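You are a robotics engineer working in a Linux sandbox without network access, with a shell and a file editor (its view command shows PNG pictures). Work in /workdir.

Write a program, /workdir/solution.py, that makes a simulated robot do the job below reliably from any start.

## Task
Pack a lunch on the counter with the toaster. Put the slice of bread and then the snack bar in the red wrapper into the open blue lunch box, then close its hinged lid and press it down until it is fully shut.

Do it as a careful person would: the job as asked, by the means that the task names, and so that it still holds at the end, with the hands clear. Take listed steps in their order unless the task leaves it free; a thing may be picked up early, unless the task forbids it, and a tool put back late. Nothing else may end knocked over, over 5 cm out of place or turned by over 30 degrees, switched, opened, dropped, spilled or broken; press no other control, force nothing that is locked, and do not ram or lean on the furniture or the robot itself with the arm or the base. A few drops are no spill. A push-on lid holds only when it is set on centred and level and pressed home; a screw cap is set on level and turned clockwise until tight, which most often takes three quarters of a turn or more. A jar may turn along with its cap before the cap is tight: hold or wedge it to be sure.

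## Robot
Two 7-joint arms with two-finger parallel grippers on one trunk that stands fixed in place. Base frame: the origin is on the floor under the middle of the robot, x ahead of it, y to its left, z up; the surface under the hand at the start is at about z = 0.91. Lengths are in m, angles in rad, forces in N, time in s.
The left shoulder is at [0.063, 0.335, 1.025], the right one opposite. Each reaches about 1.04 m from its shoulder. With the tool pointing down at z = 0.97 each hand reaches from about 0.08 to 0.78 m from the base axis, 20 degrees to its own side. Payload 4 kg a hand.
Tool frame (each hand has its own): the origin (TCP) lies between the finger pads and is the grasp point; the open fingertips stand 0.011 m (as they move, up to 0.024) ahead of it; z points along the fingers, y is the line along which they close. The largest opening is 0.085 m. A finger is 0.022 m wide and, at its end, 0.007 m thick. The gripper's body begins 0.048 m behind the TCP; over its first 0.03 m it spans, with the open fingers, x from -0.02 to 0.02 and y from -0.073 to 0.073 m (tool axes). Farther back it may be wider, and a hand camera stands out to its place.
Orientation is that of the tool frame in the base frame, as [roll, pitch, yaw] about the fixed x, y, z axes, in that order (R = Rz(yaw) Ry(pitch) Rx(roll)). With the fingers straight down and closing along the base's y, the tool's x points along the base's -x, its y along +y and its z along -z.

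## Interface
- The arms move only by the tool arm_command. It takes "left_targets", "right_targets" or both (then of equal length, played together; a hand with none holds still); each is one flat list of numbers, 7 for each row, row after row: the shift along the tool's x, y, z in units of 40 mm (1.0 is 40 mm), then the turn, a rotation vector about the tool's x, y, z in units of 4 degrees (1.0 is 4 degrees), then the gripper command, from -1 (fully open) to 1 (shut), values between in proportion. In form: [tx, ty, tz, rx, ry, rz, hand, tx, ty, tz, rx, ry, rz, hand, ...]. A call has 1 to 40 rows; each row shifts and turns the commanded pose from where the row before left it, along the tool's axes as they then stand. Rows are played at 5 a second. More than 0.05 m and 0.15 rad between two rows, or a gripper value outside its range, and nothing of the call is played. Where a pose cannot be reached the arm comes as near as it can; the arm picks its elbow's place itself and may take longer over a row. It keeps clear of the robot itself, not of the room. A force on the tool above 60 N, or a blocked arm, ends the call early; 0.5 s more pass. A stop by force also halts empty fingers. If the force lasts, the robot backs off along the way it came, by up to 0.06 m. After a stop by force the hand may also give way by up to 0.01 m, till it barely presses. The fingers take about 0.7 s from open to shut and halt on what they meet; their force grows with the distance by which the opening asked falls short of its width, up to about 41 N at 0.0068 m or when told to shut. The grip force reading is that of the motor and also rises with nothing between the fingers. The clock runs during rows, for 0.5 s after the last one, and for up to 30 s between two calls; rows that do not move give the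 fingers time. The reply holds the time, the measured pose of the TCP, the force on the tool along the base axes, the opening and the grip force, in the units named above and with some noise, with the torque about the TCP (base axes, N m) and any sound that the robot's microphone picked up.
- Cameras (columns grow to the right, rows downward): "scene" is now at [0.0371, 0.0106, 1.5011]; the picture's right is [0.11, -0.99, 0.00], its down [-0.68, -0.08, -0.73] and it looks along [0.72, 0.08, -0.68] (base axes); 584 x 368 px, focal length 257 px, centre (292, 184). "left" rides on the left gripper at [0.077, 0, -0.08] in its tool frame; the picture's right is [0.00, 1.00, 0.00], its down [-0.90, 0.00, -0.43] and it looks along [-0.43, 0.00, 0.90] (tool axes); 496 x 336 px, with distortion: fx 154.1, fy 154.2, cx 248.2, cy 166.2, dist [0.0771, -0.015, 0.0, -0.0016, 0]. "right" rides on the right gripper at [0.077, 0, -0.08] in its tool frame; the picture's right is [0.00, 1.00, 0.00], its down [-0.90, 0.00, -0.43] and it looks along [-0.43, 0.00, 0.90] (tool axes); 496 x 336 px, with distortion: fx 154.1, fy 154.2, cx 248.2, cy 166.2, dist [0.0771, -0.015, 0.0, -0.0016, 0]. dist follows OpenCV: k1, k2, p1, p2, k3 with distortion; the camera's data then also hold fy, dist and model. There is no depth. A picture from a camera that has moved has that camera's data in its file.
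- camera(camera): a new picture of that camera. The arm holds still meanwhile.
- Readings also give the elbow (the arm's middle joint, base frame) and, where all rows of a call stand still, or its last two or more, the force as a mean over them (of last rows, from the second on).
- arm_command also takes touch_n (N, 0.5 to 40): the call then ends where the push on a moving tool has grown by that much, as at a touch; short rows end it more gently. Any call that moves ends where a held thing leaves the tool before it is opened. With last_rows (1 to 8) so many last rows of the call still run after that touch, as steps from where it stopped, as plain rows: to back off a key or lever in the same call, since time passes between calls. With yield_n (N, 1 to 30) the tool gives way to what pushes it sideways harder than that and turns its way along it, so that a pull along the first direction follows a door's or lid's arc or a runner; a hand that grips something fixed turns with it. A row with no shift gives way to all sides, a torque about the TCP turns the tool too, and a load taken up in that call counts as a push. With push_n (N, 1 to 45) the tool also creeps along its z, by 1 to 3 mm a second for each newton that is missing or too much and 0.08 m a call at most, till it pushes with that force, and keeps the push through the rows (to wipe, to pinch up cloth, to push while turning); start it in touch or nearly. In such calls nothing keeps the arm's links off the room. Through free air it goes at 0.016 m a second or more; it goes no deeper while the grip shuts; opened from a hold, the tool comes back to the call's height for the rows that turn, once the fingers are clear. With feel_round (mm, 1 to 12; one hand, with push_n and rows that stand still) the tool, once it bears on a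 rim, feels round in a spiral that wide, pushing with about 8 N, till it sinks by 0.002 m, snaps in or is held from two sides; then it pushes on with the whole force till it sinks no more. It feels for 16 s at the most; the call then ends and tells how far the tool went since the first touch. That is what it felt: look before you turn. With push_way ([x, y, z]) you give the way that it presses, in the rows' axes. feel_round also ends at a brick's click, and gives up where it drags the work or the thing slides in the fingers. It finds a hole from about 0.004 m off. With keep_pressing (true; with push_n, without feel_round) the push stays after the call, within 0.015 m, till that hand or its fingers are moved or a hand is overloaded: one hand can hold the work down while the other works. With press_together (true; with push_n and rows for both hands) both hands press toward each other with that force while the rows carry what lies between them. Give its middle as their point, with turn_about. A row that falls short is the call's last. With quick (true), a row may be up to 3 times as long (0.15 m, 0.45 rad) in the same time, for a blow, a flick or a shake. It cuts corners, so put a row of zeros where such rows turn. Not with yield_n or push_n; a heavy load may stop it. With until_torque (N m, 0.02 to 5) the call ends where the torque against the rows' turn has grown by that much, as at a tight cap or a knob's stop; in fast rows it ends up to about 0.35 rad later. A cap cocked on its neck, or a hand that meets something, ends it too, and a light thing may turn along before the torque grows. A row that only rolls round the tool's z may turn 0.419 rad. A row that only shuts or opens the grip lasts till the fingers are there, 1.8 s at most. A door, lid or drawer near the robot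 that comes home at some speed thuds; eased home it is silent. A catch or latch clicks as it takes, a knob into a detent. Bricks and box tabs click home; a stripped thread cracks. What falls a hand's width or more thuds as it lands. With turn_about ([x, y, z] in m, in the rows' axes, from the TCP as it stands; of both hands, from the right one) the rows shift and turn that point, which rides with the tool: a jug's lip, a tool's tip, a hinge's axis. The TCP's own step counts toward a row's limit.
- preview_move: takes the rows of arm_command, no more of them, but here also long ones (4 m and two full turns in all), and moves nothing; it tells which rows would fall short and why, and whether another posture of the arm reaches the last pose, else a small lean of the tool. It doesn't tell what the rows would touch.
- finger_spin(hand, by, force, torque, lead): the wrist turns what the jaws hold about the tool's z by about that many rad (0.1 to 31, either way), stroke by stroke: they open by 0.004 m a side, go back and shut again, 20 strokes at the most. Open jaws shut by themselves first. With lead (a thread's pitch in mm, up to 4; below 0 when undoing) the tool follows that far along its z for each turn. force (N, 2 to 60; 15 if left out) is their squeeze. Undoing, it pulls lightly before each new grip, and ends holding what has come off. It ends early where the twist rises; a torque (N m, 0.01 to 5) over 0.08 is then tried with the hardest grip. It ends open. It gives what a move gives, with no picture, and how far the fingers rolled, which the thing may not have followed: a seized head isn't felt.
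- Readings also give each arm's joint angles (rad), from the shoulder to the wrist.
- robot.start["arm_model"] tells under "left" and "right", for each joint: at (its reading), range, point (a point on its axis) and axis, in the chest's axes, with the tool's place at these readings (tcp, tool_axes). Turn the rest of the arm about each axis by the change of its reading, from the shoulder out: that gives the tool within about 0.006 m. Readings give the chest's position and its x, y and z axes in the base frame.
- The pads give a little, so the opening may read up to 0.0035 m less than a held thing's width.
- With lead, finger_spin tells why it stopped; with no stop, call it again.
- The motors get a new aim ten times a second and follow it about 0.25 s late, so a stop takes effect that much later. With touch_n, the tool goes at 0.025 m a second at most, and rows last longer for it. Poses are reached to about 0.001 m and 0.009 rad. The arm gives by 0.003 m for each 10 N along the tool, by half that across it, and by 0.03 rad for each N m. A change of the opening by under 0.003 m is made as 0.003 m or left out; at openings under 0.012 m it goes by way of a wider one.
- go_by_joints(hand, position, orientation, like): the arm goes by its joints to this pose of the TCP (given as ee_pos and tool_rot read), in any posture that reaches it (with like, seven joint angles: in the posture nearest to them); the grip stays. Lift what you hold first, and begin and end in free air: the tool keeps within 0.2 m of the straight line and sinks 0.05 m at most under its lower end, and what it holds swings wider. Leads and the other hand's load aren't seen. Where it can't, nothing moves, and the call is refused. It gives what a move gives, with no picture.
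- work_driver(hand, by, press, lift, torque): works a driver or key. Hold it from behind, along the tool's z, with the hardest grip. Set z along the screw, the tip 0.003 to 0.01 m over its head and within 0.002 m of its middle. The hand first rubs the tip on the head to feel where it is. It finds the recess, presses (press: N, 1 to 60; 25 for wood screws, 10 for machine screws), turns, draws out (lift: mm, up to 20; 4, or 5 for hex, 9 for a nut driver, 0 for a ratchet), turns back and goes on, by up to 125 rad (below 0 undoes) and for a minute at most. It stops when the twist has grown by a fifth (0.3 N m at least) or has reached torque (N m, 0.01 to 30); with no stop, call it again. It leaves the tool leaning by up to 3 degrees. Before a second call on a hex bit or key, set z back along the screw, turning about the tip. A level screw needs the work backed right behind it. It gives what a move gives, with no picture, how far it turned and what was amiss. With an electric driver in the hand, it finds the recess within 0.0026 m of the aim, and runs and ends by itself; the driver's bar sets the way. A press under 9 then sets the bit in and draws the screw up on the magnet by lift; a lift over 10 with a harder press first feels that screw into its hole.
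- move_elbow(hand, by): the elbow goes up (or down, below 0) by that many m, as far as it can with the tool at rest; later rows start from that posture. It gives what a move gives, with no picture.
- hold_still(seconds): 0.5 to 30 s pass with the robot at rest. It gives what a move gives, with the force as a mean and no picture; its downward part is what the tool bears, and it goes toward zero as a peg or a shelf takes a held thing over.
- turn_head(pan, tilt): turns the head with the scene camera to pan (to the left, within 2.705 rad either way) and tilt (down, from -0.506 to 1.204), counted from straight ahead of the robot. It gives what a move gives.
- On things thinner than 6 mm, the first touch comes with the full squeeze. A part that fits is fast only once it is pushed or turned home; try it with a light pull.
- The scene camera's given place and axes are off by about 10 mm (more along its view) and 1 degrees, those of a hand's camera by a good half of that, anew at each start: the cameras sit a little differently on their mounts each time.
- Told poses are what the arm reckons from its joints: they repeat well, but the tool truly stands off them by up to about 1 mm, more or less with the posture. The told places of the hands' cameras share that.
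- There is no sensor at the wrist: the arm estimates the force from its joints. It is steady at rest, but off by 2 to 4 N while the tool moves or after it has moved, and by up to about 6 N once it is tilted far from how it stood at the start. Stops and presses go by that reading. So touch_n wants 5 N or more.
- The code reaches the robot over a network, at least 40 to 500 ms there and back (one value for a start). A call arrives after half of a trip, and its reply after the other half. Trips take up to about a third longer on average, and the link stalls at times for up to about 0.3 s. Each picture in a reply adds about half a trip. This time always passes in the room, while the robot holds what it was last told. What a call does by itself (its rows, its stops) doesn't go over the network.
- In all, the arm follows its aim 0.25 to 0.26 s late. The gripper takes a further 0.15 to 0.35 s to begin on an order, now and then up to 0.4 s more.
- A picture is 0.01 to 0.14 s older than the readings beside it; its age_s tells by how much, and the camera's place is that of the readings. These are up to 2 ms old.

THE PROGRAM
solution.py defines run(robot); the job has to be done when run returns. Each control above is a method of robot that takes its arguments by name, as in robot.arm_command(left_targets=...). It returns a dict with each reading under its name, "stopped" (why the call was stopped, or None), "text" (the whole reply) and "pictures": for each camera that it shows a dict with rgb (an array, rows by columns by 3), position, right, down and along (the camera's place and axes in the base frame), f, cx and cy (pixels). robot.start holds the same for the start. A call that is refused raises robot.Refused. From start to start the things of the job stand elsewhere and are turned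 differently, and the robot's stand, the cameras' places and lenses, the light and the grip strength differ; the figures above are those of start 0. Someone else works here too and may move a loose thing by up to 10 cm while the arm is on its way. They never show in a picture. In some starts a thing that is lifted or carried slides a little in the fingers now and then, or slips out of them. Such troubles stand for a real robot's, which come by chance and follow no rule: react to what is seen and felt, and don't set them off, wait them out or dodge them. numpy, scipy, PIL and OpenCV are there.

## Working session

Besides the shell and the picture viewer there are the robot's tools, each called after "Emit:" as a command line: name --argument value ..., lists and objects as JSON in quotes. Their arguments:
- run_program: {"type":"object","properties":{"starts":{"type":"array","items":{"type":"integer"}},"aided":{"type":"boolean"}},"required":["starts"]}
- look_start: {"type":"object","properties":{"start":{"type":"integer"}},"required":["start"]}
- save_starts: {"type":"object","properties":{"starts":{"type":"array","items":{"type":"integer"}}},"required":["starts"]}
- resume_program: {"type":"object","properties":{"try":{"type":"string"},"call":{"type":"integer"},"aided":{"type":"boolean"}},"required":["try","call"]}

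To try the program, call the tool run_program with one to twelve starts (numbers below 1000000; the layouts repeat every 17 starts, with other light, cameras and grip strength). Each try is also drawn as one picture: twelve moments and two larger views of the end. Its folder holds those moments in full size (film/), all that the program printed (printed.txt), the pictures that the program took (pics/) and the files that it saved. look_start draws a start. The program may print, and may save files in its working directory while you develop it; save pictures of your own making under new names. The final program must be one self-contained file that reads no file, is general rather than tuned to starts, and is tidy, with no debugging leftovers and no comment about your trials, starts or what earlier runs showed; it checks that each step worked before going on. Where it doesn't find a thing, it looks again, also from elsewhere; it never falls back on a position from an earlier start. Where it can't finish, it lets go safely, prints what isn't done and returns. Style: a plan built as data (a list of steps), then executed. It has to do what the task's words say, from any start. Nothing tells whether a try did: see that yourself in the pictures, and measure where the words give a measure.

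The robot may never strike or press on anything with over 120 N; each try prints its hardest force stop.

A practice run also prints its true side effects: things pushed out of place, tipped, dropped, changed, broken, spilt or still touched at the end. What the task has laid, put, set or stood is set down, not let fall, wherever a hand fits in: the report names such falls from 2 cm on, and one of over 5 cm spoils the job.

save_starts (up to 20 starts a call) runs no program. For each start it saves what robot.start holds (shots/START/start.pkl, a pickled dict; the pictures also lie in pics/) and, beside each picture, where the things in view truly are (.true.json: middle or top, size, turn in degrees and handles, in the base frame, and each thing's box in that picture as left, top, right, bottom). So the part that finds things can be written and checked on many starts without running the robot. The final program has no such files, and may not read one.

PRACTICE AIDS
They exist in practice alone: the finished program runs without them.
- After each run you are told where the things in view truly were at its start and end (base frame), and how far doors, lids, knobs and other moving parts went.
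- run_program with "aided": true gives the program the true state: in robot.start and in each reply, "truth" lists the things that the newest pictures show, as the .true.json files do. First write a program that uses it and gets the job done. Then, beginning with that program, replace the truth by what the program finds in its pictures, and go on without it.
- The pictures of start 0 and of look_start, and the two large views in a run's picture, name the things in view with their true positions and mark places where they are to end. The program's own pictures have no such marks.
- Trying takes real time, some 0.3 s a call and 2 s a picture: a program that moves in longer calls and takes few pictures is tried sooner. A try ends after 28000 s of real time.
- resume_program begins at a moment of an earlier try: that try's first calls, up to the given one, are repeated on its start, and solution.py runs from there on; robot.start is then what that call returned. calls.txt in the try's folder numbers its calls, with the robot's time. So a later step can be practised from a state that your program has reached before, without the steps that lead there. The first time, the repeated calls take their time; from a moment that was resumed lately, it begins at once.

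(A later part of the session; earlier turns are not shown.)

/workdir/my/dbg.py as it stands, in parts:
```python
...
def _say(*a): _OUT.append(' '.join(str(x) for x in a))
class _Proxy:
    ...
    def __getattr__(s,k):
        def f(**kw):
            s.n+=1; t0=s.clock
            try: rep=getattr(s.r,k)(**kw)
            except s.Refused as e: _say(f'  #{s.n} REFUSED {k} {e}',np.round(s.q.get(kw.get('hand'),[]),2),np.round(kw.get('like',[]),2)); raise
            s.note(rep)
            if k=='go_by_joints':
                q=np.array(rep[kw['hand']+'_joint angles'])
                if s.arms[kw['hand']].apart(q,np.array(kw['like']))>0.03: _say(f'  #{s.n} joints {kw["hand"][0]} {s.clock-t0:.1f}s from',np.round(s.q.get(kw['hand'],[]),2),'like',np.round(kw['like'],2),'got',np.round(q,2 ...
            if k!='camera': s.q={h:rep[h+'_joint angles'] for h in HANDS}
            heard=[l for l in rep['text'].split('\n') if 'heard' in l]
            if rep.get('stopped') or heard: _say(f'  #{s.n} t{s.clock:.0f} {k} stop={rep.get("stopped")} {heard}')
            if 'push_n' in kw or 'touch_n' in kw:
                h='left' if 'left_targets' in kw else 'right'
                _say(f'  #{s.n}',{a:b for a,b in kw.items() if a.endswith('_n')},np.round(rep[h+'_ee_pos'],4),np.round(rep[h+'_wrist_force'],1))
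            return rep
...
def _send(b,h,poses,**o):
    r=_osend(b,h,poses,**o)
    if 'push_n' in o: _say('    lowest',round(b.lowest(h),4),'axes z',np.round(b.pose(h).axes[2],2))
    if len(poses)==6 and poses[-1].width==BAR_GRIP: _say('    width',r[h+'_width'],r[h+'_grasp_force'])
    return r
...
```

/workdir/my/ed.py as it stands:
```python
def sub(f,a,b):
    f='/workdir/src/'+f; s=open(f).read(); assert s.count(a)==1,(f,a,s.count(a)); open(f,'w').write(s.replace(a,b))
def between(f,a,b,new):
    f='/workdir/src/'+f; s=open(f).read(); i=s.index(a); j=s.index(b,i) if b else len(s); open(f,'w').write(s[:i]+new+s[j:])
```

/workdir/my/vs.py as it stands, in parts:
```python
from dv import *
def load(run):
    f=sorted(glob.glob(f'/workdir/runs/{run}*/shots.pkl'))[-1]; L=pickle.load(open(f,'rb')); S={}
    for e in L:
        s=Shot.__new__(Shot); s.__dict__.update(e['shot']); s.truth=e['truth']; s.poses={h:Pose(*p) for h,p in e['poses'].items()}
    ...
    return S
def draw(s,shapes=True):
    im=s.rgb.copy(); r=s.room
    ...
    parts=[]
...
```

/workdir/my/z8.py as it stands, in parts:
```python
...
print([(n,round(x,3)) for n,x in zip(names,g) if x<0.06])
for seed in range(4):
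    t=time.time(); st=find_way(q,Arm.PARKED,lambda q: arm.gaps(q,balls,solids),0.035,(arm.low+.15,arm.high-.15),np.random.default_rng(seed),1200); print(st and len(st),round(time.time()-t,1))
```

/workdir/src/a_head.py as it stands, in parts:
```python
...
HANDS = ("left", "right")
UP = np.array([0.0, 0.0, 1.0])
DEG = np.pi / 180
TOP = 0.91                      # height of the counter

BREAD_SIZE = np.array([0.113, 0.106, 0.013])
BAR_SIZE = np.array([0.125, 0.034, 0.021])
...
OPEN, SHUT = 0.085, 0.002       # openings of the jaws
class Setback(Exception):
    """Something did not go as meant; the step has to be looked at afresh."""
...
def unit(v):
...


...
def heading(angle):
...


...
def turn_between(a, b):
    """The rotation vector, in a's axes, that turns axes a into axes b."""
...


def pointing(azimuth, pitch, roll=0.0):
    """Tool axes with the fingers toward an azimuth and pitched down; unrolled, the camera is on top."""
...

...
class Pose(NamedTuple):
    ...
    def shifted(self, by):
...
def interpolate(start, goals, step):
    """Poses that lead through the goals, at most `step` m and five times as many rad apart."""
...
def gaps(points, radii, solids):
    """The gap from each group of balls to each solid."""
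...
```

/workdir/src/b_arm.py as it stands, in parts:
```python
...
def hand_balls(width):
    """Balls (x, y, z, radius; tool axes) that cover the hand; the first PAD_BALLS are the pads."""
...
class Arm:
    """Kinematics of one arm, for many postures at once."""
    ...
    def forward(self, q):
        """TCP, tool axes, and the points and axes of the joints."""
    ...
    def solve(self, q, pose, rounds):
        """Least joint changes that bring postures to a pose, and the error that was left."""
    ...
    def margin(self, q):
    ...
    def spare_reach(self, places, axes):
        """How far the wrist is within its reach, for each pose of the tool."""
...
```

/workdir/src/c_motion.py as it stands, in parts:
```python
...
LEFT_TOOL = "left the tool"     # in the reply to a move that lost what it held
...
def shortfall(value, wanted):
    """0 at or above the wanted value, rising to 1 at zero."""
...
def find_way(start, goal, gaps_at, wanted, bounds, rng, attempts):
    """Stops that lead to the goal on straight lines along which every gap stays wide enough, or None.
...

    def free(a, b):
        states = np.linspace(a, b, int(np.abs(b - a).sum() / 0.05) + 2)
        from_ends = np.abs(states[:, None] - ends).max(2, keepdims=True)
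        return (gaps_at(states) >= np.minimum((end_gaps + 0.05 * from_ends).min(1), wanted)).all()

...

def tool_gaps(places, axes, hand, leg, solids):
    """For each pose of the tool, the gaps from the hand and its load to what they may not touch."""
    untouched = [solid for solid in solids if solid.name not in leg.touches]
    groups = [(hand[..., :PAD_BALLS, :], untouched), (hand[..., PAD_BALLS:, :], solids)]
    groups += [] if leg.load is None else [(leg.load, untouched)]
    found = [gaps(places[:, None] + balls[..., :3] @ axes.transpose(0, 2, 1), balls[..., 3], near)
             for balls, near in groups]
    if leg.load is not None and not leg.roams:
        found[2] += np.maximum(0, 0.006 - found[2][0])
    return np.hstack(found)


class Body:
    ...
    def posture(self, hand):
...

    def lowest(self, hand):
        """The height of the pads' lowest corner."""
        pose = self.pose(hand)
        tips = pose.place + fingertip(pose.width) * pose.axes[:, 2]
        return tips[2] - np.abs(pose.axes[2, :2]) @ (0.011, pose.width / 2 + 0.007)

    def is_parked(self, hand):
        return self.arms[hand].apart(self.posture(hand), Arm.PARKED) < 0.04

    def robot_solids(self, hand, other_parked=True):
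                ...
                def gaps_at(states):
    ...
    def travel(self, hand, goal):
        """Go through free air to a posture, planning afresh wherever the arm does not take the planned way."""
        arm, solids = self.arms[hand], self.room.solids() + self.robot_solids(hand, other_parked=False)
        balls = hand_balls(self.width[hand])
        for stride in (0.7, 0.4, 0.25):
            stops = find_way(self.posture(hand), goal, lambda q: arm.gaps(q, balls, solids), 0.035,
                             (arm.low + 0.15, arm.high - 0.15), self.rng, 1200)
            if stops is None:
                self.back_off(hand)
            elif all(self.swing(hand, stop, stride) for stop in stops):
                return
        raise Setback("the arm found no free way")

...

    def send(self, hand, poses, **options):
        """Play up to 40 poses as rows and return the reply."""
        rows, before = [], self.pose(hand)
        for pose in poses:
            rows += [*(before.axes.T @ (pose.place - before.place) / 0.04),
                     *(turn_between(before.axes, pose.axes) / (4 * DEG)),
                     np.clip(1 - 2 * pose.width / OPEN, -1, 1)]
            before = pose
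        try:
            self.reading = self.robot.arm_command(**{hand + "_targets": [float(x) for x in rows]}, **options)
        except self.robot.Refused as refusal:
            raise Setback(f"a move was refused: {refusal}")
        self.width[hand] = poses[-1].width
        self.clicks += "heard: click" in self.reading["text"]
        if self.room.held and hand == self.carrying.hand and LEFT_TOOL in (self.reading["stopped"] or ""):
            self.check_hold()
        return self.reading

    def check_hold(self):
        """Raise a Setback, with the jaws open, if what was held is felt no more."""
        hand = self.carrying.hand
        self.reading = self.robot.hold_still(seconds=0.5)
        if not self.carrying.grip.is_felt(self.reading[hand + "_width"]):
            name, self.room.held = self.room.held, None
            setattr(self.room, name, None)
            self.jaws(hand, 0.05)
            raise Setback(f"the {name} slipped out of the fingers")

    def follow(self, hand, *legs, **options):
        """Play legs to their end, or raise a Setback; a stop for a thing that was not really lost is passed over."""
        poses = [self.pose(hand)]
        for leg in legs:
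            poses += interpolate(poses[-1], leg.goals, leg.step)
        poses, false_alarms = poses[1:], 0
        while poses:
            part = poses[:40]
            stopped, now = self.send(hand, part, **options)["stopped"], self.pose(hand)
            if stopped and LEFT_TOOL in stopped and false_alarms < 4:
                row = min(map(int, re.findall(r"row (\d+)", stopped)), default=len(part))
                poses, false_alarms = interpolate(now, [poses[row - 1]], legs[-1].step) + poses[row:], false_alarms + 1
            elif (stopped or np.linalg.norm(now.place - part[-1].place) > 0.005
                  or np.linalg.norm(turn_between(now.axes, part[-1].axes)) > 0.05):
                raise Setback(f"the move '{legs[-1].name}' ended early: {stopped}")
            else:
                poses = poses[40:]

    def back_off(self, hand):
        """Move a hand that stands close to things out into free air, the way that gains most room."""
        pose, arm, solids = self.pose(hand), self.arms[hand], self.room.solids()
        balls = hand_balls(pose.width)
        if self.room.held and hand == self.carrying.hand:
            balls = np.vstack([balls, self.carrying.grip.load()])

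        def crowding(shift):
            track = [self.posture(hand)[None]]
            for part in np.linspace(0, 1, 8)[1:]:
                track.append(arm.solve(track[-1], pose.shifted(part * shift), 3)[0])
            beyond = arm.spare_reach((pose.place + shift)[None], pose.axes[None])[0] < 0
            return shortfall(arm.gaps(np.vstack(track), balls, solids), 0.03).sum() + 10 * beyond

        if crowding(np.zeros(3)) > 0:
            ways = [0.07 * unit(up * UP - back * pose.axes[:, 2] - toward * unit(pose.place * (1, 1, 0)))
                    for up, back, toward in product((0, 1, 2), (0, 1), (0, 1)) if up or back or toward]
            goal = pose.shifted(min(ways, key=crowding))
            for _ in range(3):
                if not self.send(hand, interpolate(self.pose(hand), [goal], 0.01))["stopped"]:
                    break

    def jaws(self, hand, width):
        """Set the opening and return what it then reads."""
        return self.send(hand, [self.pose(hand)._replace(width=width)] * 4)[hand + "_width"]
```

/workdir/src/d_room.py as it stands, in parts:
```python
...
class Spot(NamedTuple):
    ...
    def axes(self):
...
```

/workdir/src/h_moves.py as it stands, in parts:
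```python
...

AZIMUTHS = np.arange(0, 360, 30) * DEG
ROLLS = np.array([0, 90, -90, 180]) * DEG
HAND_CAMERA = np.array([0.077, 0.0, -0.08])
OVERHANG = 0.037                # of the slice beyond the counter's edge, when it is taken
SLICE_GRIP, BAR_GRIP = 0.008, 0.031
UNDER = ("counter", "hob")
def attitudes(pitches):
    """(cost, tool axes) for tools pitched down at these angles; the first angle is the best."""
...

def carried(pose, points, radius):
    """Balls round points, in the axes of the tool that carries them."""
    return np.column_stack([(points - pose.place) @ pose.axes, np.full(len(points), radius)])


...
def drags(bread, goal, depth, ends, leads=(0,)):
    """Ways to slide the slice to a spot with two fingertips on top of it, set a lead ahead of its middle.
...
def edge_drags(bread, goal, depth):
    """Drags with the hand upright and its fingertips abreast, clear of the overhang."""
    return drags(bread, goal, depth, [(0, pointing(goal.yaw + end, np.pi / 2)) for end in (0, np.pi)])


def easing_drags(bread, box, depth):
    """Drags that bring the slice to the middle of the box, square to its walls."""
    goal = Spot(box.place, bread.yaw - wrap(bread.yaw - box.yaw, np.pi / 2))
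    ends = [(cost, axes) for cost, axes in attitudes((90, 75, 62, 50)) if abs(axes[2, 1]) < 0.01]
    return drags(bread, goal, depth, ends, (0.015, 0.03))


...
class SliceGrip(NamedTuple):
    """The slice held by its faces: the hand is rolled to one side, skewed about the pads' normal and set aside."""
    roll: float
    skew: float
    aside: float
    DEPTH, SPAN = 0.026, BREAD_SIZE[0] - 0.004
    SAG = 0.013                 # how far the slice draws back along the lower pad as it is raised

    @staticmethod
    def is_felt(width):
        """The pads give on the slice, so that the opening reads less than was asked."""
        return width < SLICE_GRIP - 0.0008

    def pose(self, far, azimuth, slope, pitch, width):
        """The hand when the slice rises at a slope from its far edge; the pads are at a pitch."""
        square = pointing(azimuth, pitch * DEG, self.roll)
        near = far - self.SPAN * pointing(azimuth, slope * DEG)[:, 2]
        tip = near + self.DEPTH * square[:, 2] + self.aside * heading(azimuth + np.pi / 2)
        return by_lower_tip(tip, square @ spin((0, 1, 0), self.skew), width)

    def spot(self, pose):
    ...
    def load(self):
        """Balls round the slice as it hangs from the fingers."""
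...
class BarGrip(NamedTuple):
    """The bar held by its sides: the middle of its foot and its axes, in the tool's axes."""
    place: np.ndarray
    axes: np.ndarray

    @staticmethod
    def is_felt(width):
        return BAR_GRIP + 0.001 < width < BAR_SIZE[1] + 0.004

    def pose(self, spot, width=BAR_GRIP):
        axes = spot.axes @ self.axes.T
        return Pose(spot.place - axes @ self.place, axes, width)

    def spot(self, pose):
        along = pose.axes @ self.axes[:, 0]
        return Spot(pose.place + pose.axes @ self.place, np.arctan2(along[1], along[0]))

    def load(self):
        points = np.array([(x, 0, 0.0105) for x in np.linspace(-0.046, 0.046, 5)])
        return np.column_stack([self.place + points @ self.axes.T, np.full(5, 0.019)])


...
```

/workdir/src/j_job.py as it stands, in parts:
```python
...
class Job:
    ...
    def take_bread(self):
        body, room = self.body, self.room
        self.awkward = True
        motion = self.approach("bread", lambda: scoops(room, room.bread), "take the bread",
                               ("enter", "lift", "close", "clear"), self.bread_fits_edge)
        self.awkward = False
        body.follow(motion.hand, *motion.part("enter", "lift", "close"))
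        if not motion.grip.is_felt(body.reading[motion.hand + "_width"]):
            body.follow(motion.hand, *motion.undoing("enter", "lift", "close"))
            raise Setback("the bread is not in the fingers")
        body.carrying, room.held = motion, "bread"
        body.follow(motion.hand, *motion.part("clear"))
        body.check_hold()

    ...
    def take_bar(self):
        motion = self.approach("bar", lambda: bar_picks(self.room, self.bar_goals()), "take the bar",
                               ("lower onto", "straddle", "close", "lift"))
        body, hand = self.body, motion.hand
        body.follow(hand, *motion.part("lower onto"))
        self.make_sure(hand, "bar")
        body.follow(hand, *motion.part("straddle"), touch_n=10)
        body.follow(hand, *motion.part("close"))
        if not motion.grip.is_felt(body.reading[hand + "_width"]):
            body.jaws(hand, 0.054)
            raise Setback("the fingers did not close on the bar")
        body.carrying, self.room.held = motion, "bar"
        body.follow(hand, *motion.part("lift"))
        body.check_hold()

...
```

Emit:
resume_program --try "027_start8" --call 81 --aided true

```text
start 8: the program ran to its end; ended at 222 s after 29 calls; force stops 0; side effects: bread is still touched; picture: runs/029_start8/film.png
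truly, at the start (base frame, m): slice of bread middle [0.35, 0.164, 0.917]; lunch box middle [0.631, 0.107, 0.931], turned 43.0 degrees; snack bar middle [0.391, -0.266, 0.921], turned -174.0 degrees; lunch box lid middle [0.554, 0.188, 1.02], turned to 105.0 degrees (shut 0.0, open 105.0); lime middle [0.4, -0.167, 0.933], turned -90.0 degrees; toaster cancel button middle [0.525, -0.17, 0.948], slid to -0.0 (shut 0.0, open 0.002); toaster browning dial middle [0.521, -0.23, 0.948], turned to 100.0 degrees (shut 0.0, open 250.0); toaster lever middle [0.631, -0.2, 1.036], slid to -0.0 (shut 0.0, open 0.076); toaster middle [0.662, -0.2, 1.005], turned -90.0 degrees; range oven dial middle [0.282, 0.3, 0.857], turned to 0.0 degrees (shut 0.0, open 260.0); range front right knob middle [0.282, 0.404, 0.857], turned to 180.0 degrees (shut 180.0, open 0.0)
truly, at the end (base frame, m): slice of bread middle [0.333, 0.079, 0.94]; lunch box middle [0.631, 0.107, 0.931], turned 43.0 degrees; snack bar middle [0.391, -0.266, 0.921], turned -174.0 degrees; lunch box lid middle [0.554, 0.188, 1.02], turned to 105.0 degrees (shut 0.0, open 105.0); range oven dial middle [0.282, 0.3, 0.857], turned to 0.0 degrees (shut 0.0, open 260.0); lime middle [0.4, -0.167, 0.933], turned -90.0 degrees; saucepan lid middle [0.45, 0.721, 1.035], turned -90.0 degrees; range front left knob middle [0.282, 0.715, 0.857], turned to 180.0 degrees (shut 180.0, open 0.0); saucepan middle [0.45, 0.637, 0.969], turned -90.0 degrees; range back left knob middle [0.282, 0.611, 0.857], turned to 180.0 degrees (shut 180.0, open 0.0); toaster cancel button middle [0.525, -0.17, 0.948], slid to -0.0 (shut 0.0, open 0.002); range front right knob middle [0.282, 0.404, 0.857], turned to 180.0 degrees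 (shut 180.0, open 0.0); top stove counter drawer middle [0.524, -0.09, 0.778], slid to 0.0 (shut 0.0, open 0.475); range back right knob middle [0.282, 0.507, 0.857], turned to 180.0 degrees (shut 180.0, open 0.0); toaster browning dial middle [0.521, -0.23, 0.948], turned to 100.0 degrees (shut 0.0, open 250.0); toaster lever middle [0.631, -0.2, 1.036], slid to -0.0 (shut 0.0, open 0.076)
truly, parts that move: lunch box lid turns from 0 (shut) to 105 (open) degrees: 105 at the start, 105 to 105 on the way, 105 at the end; toaster cancel button slides from 0 (shut) to 2 (open) mm: -0 at the start, -0 to -0 on the way, -0 at the end; toaster browning dial turns from 0 (shut) to 250 (open) degrees: 100 at the start, 100 to 100 on the way, 100 at the end; toaster lever slides from 0 (shut) to 76 (open) mm: -0 at the start, -0 to -0 on the way, -0 at the end; range oven dial turns from 0 (shut) to 260 (open) degrees: 0 at the start, 0 to 0 on the way, 0 at the end; range front right knob turns from 180 (shut) to 0 (open) degrees: 180 at the start, 180 to 180 on the way, 180 at the end; range back right knob turns from 180 (shut) to 0 (open) degrees: 180 at the start, 180 to 180 on the way, 180 at the end; range back left knob turns from 180 (shut) to 0 (open) degrees: 180 at the start, 180 to 180 on the way, 180 at the end
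0.013 0.0127 0.0 0.0127 0.1 184.8 None
0.012 0.0127 0.7 0.0127 0.0 187.7 None
0.011 0.0101 1.4 0.0101 1.6 190.6 None
0.0105 0.0101 1.4 0.0101 1.7 193.4 None
0.01 0.0101 2.0 0.0101 1.5 196.2 None
0.0095 0.0101 1.7 0.0101 1.8 199.1 None
0.009 0.0101 1.4 0.0101 1.5 201.9 None
0.0085 0.0084 2.2 0.0084 2.3 205.3 None
0.008 0.0084 2.2 0.0084 1.5 208.1 None
0.007 0.0024 16.2 0.0019 16.3 210.9 None
0.018 0.018 0.0 None
0.01 0.0101 0.0 None
0.018 0.018 0.1 None
0.009 0.0079 0.4 None
0.018 0.018 0.1 None
0.008 0.0084 0.7 None
{'name': 'slice of bread', 'centre': [0.333, 0.079, 0.94], 'corners': [[0.376, 0.124, 0.92], [0.298, 0.131, 0.959], [0.295, 0.028, 0.958], [0.376, 0.034, 0.92]], 'top_z': 0.986}
```

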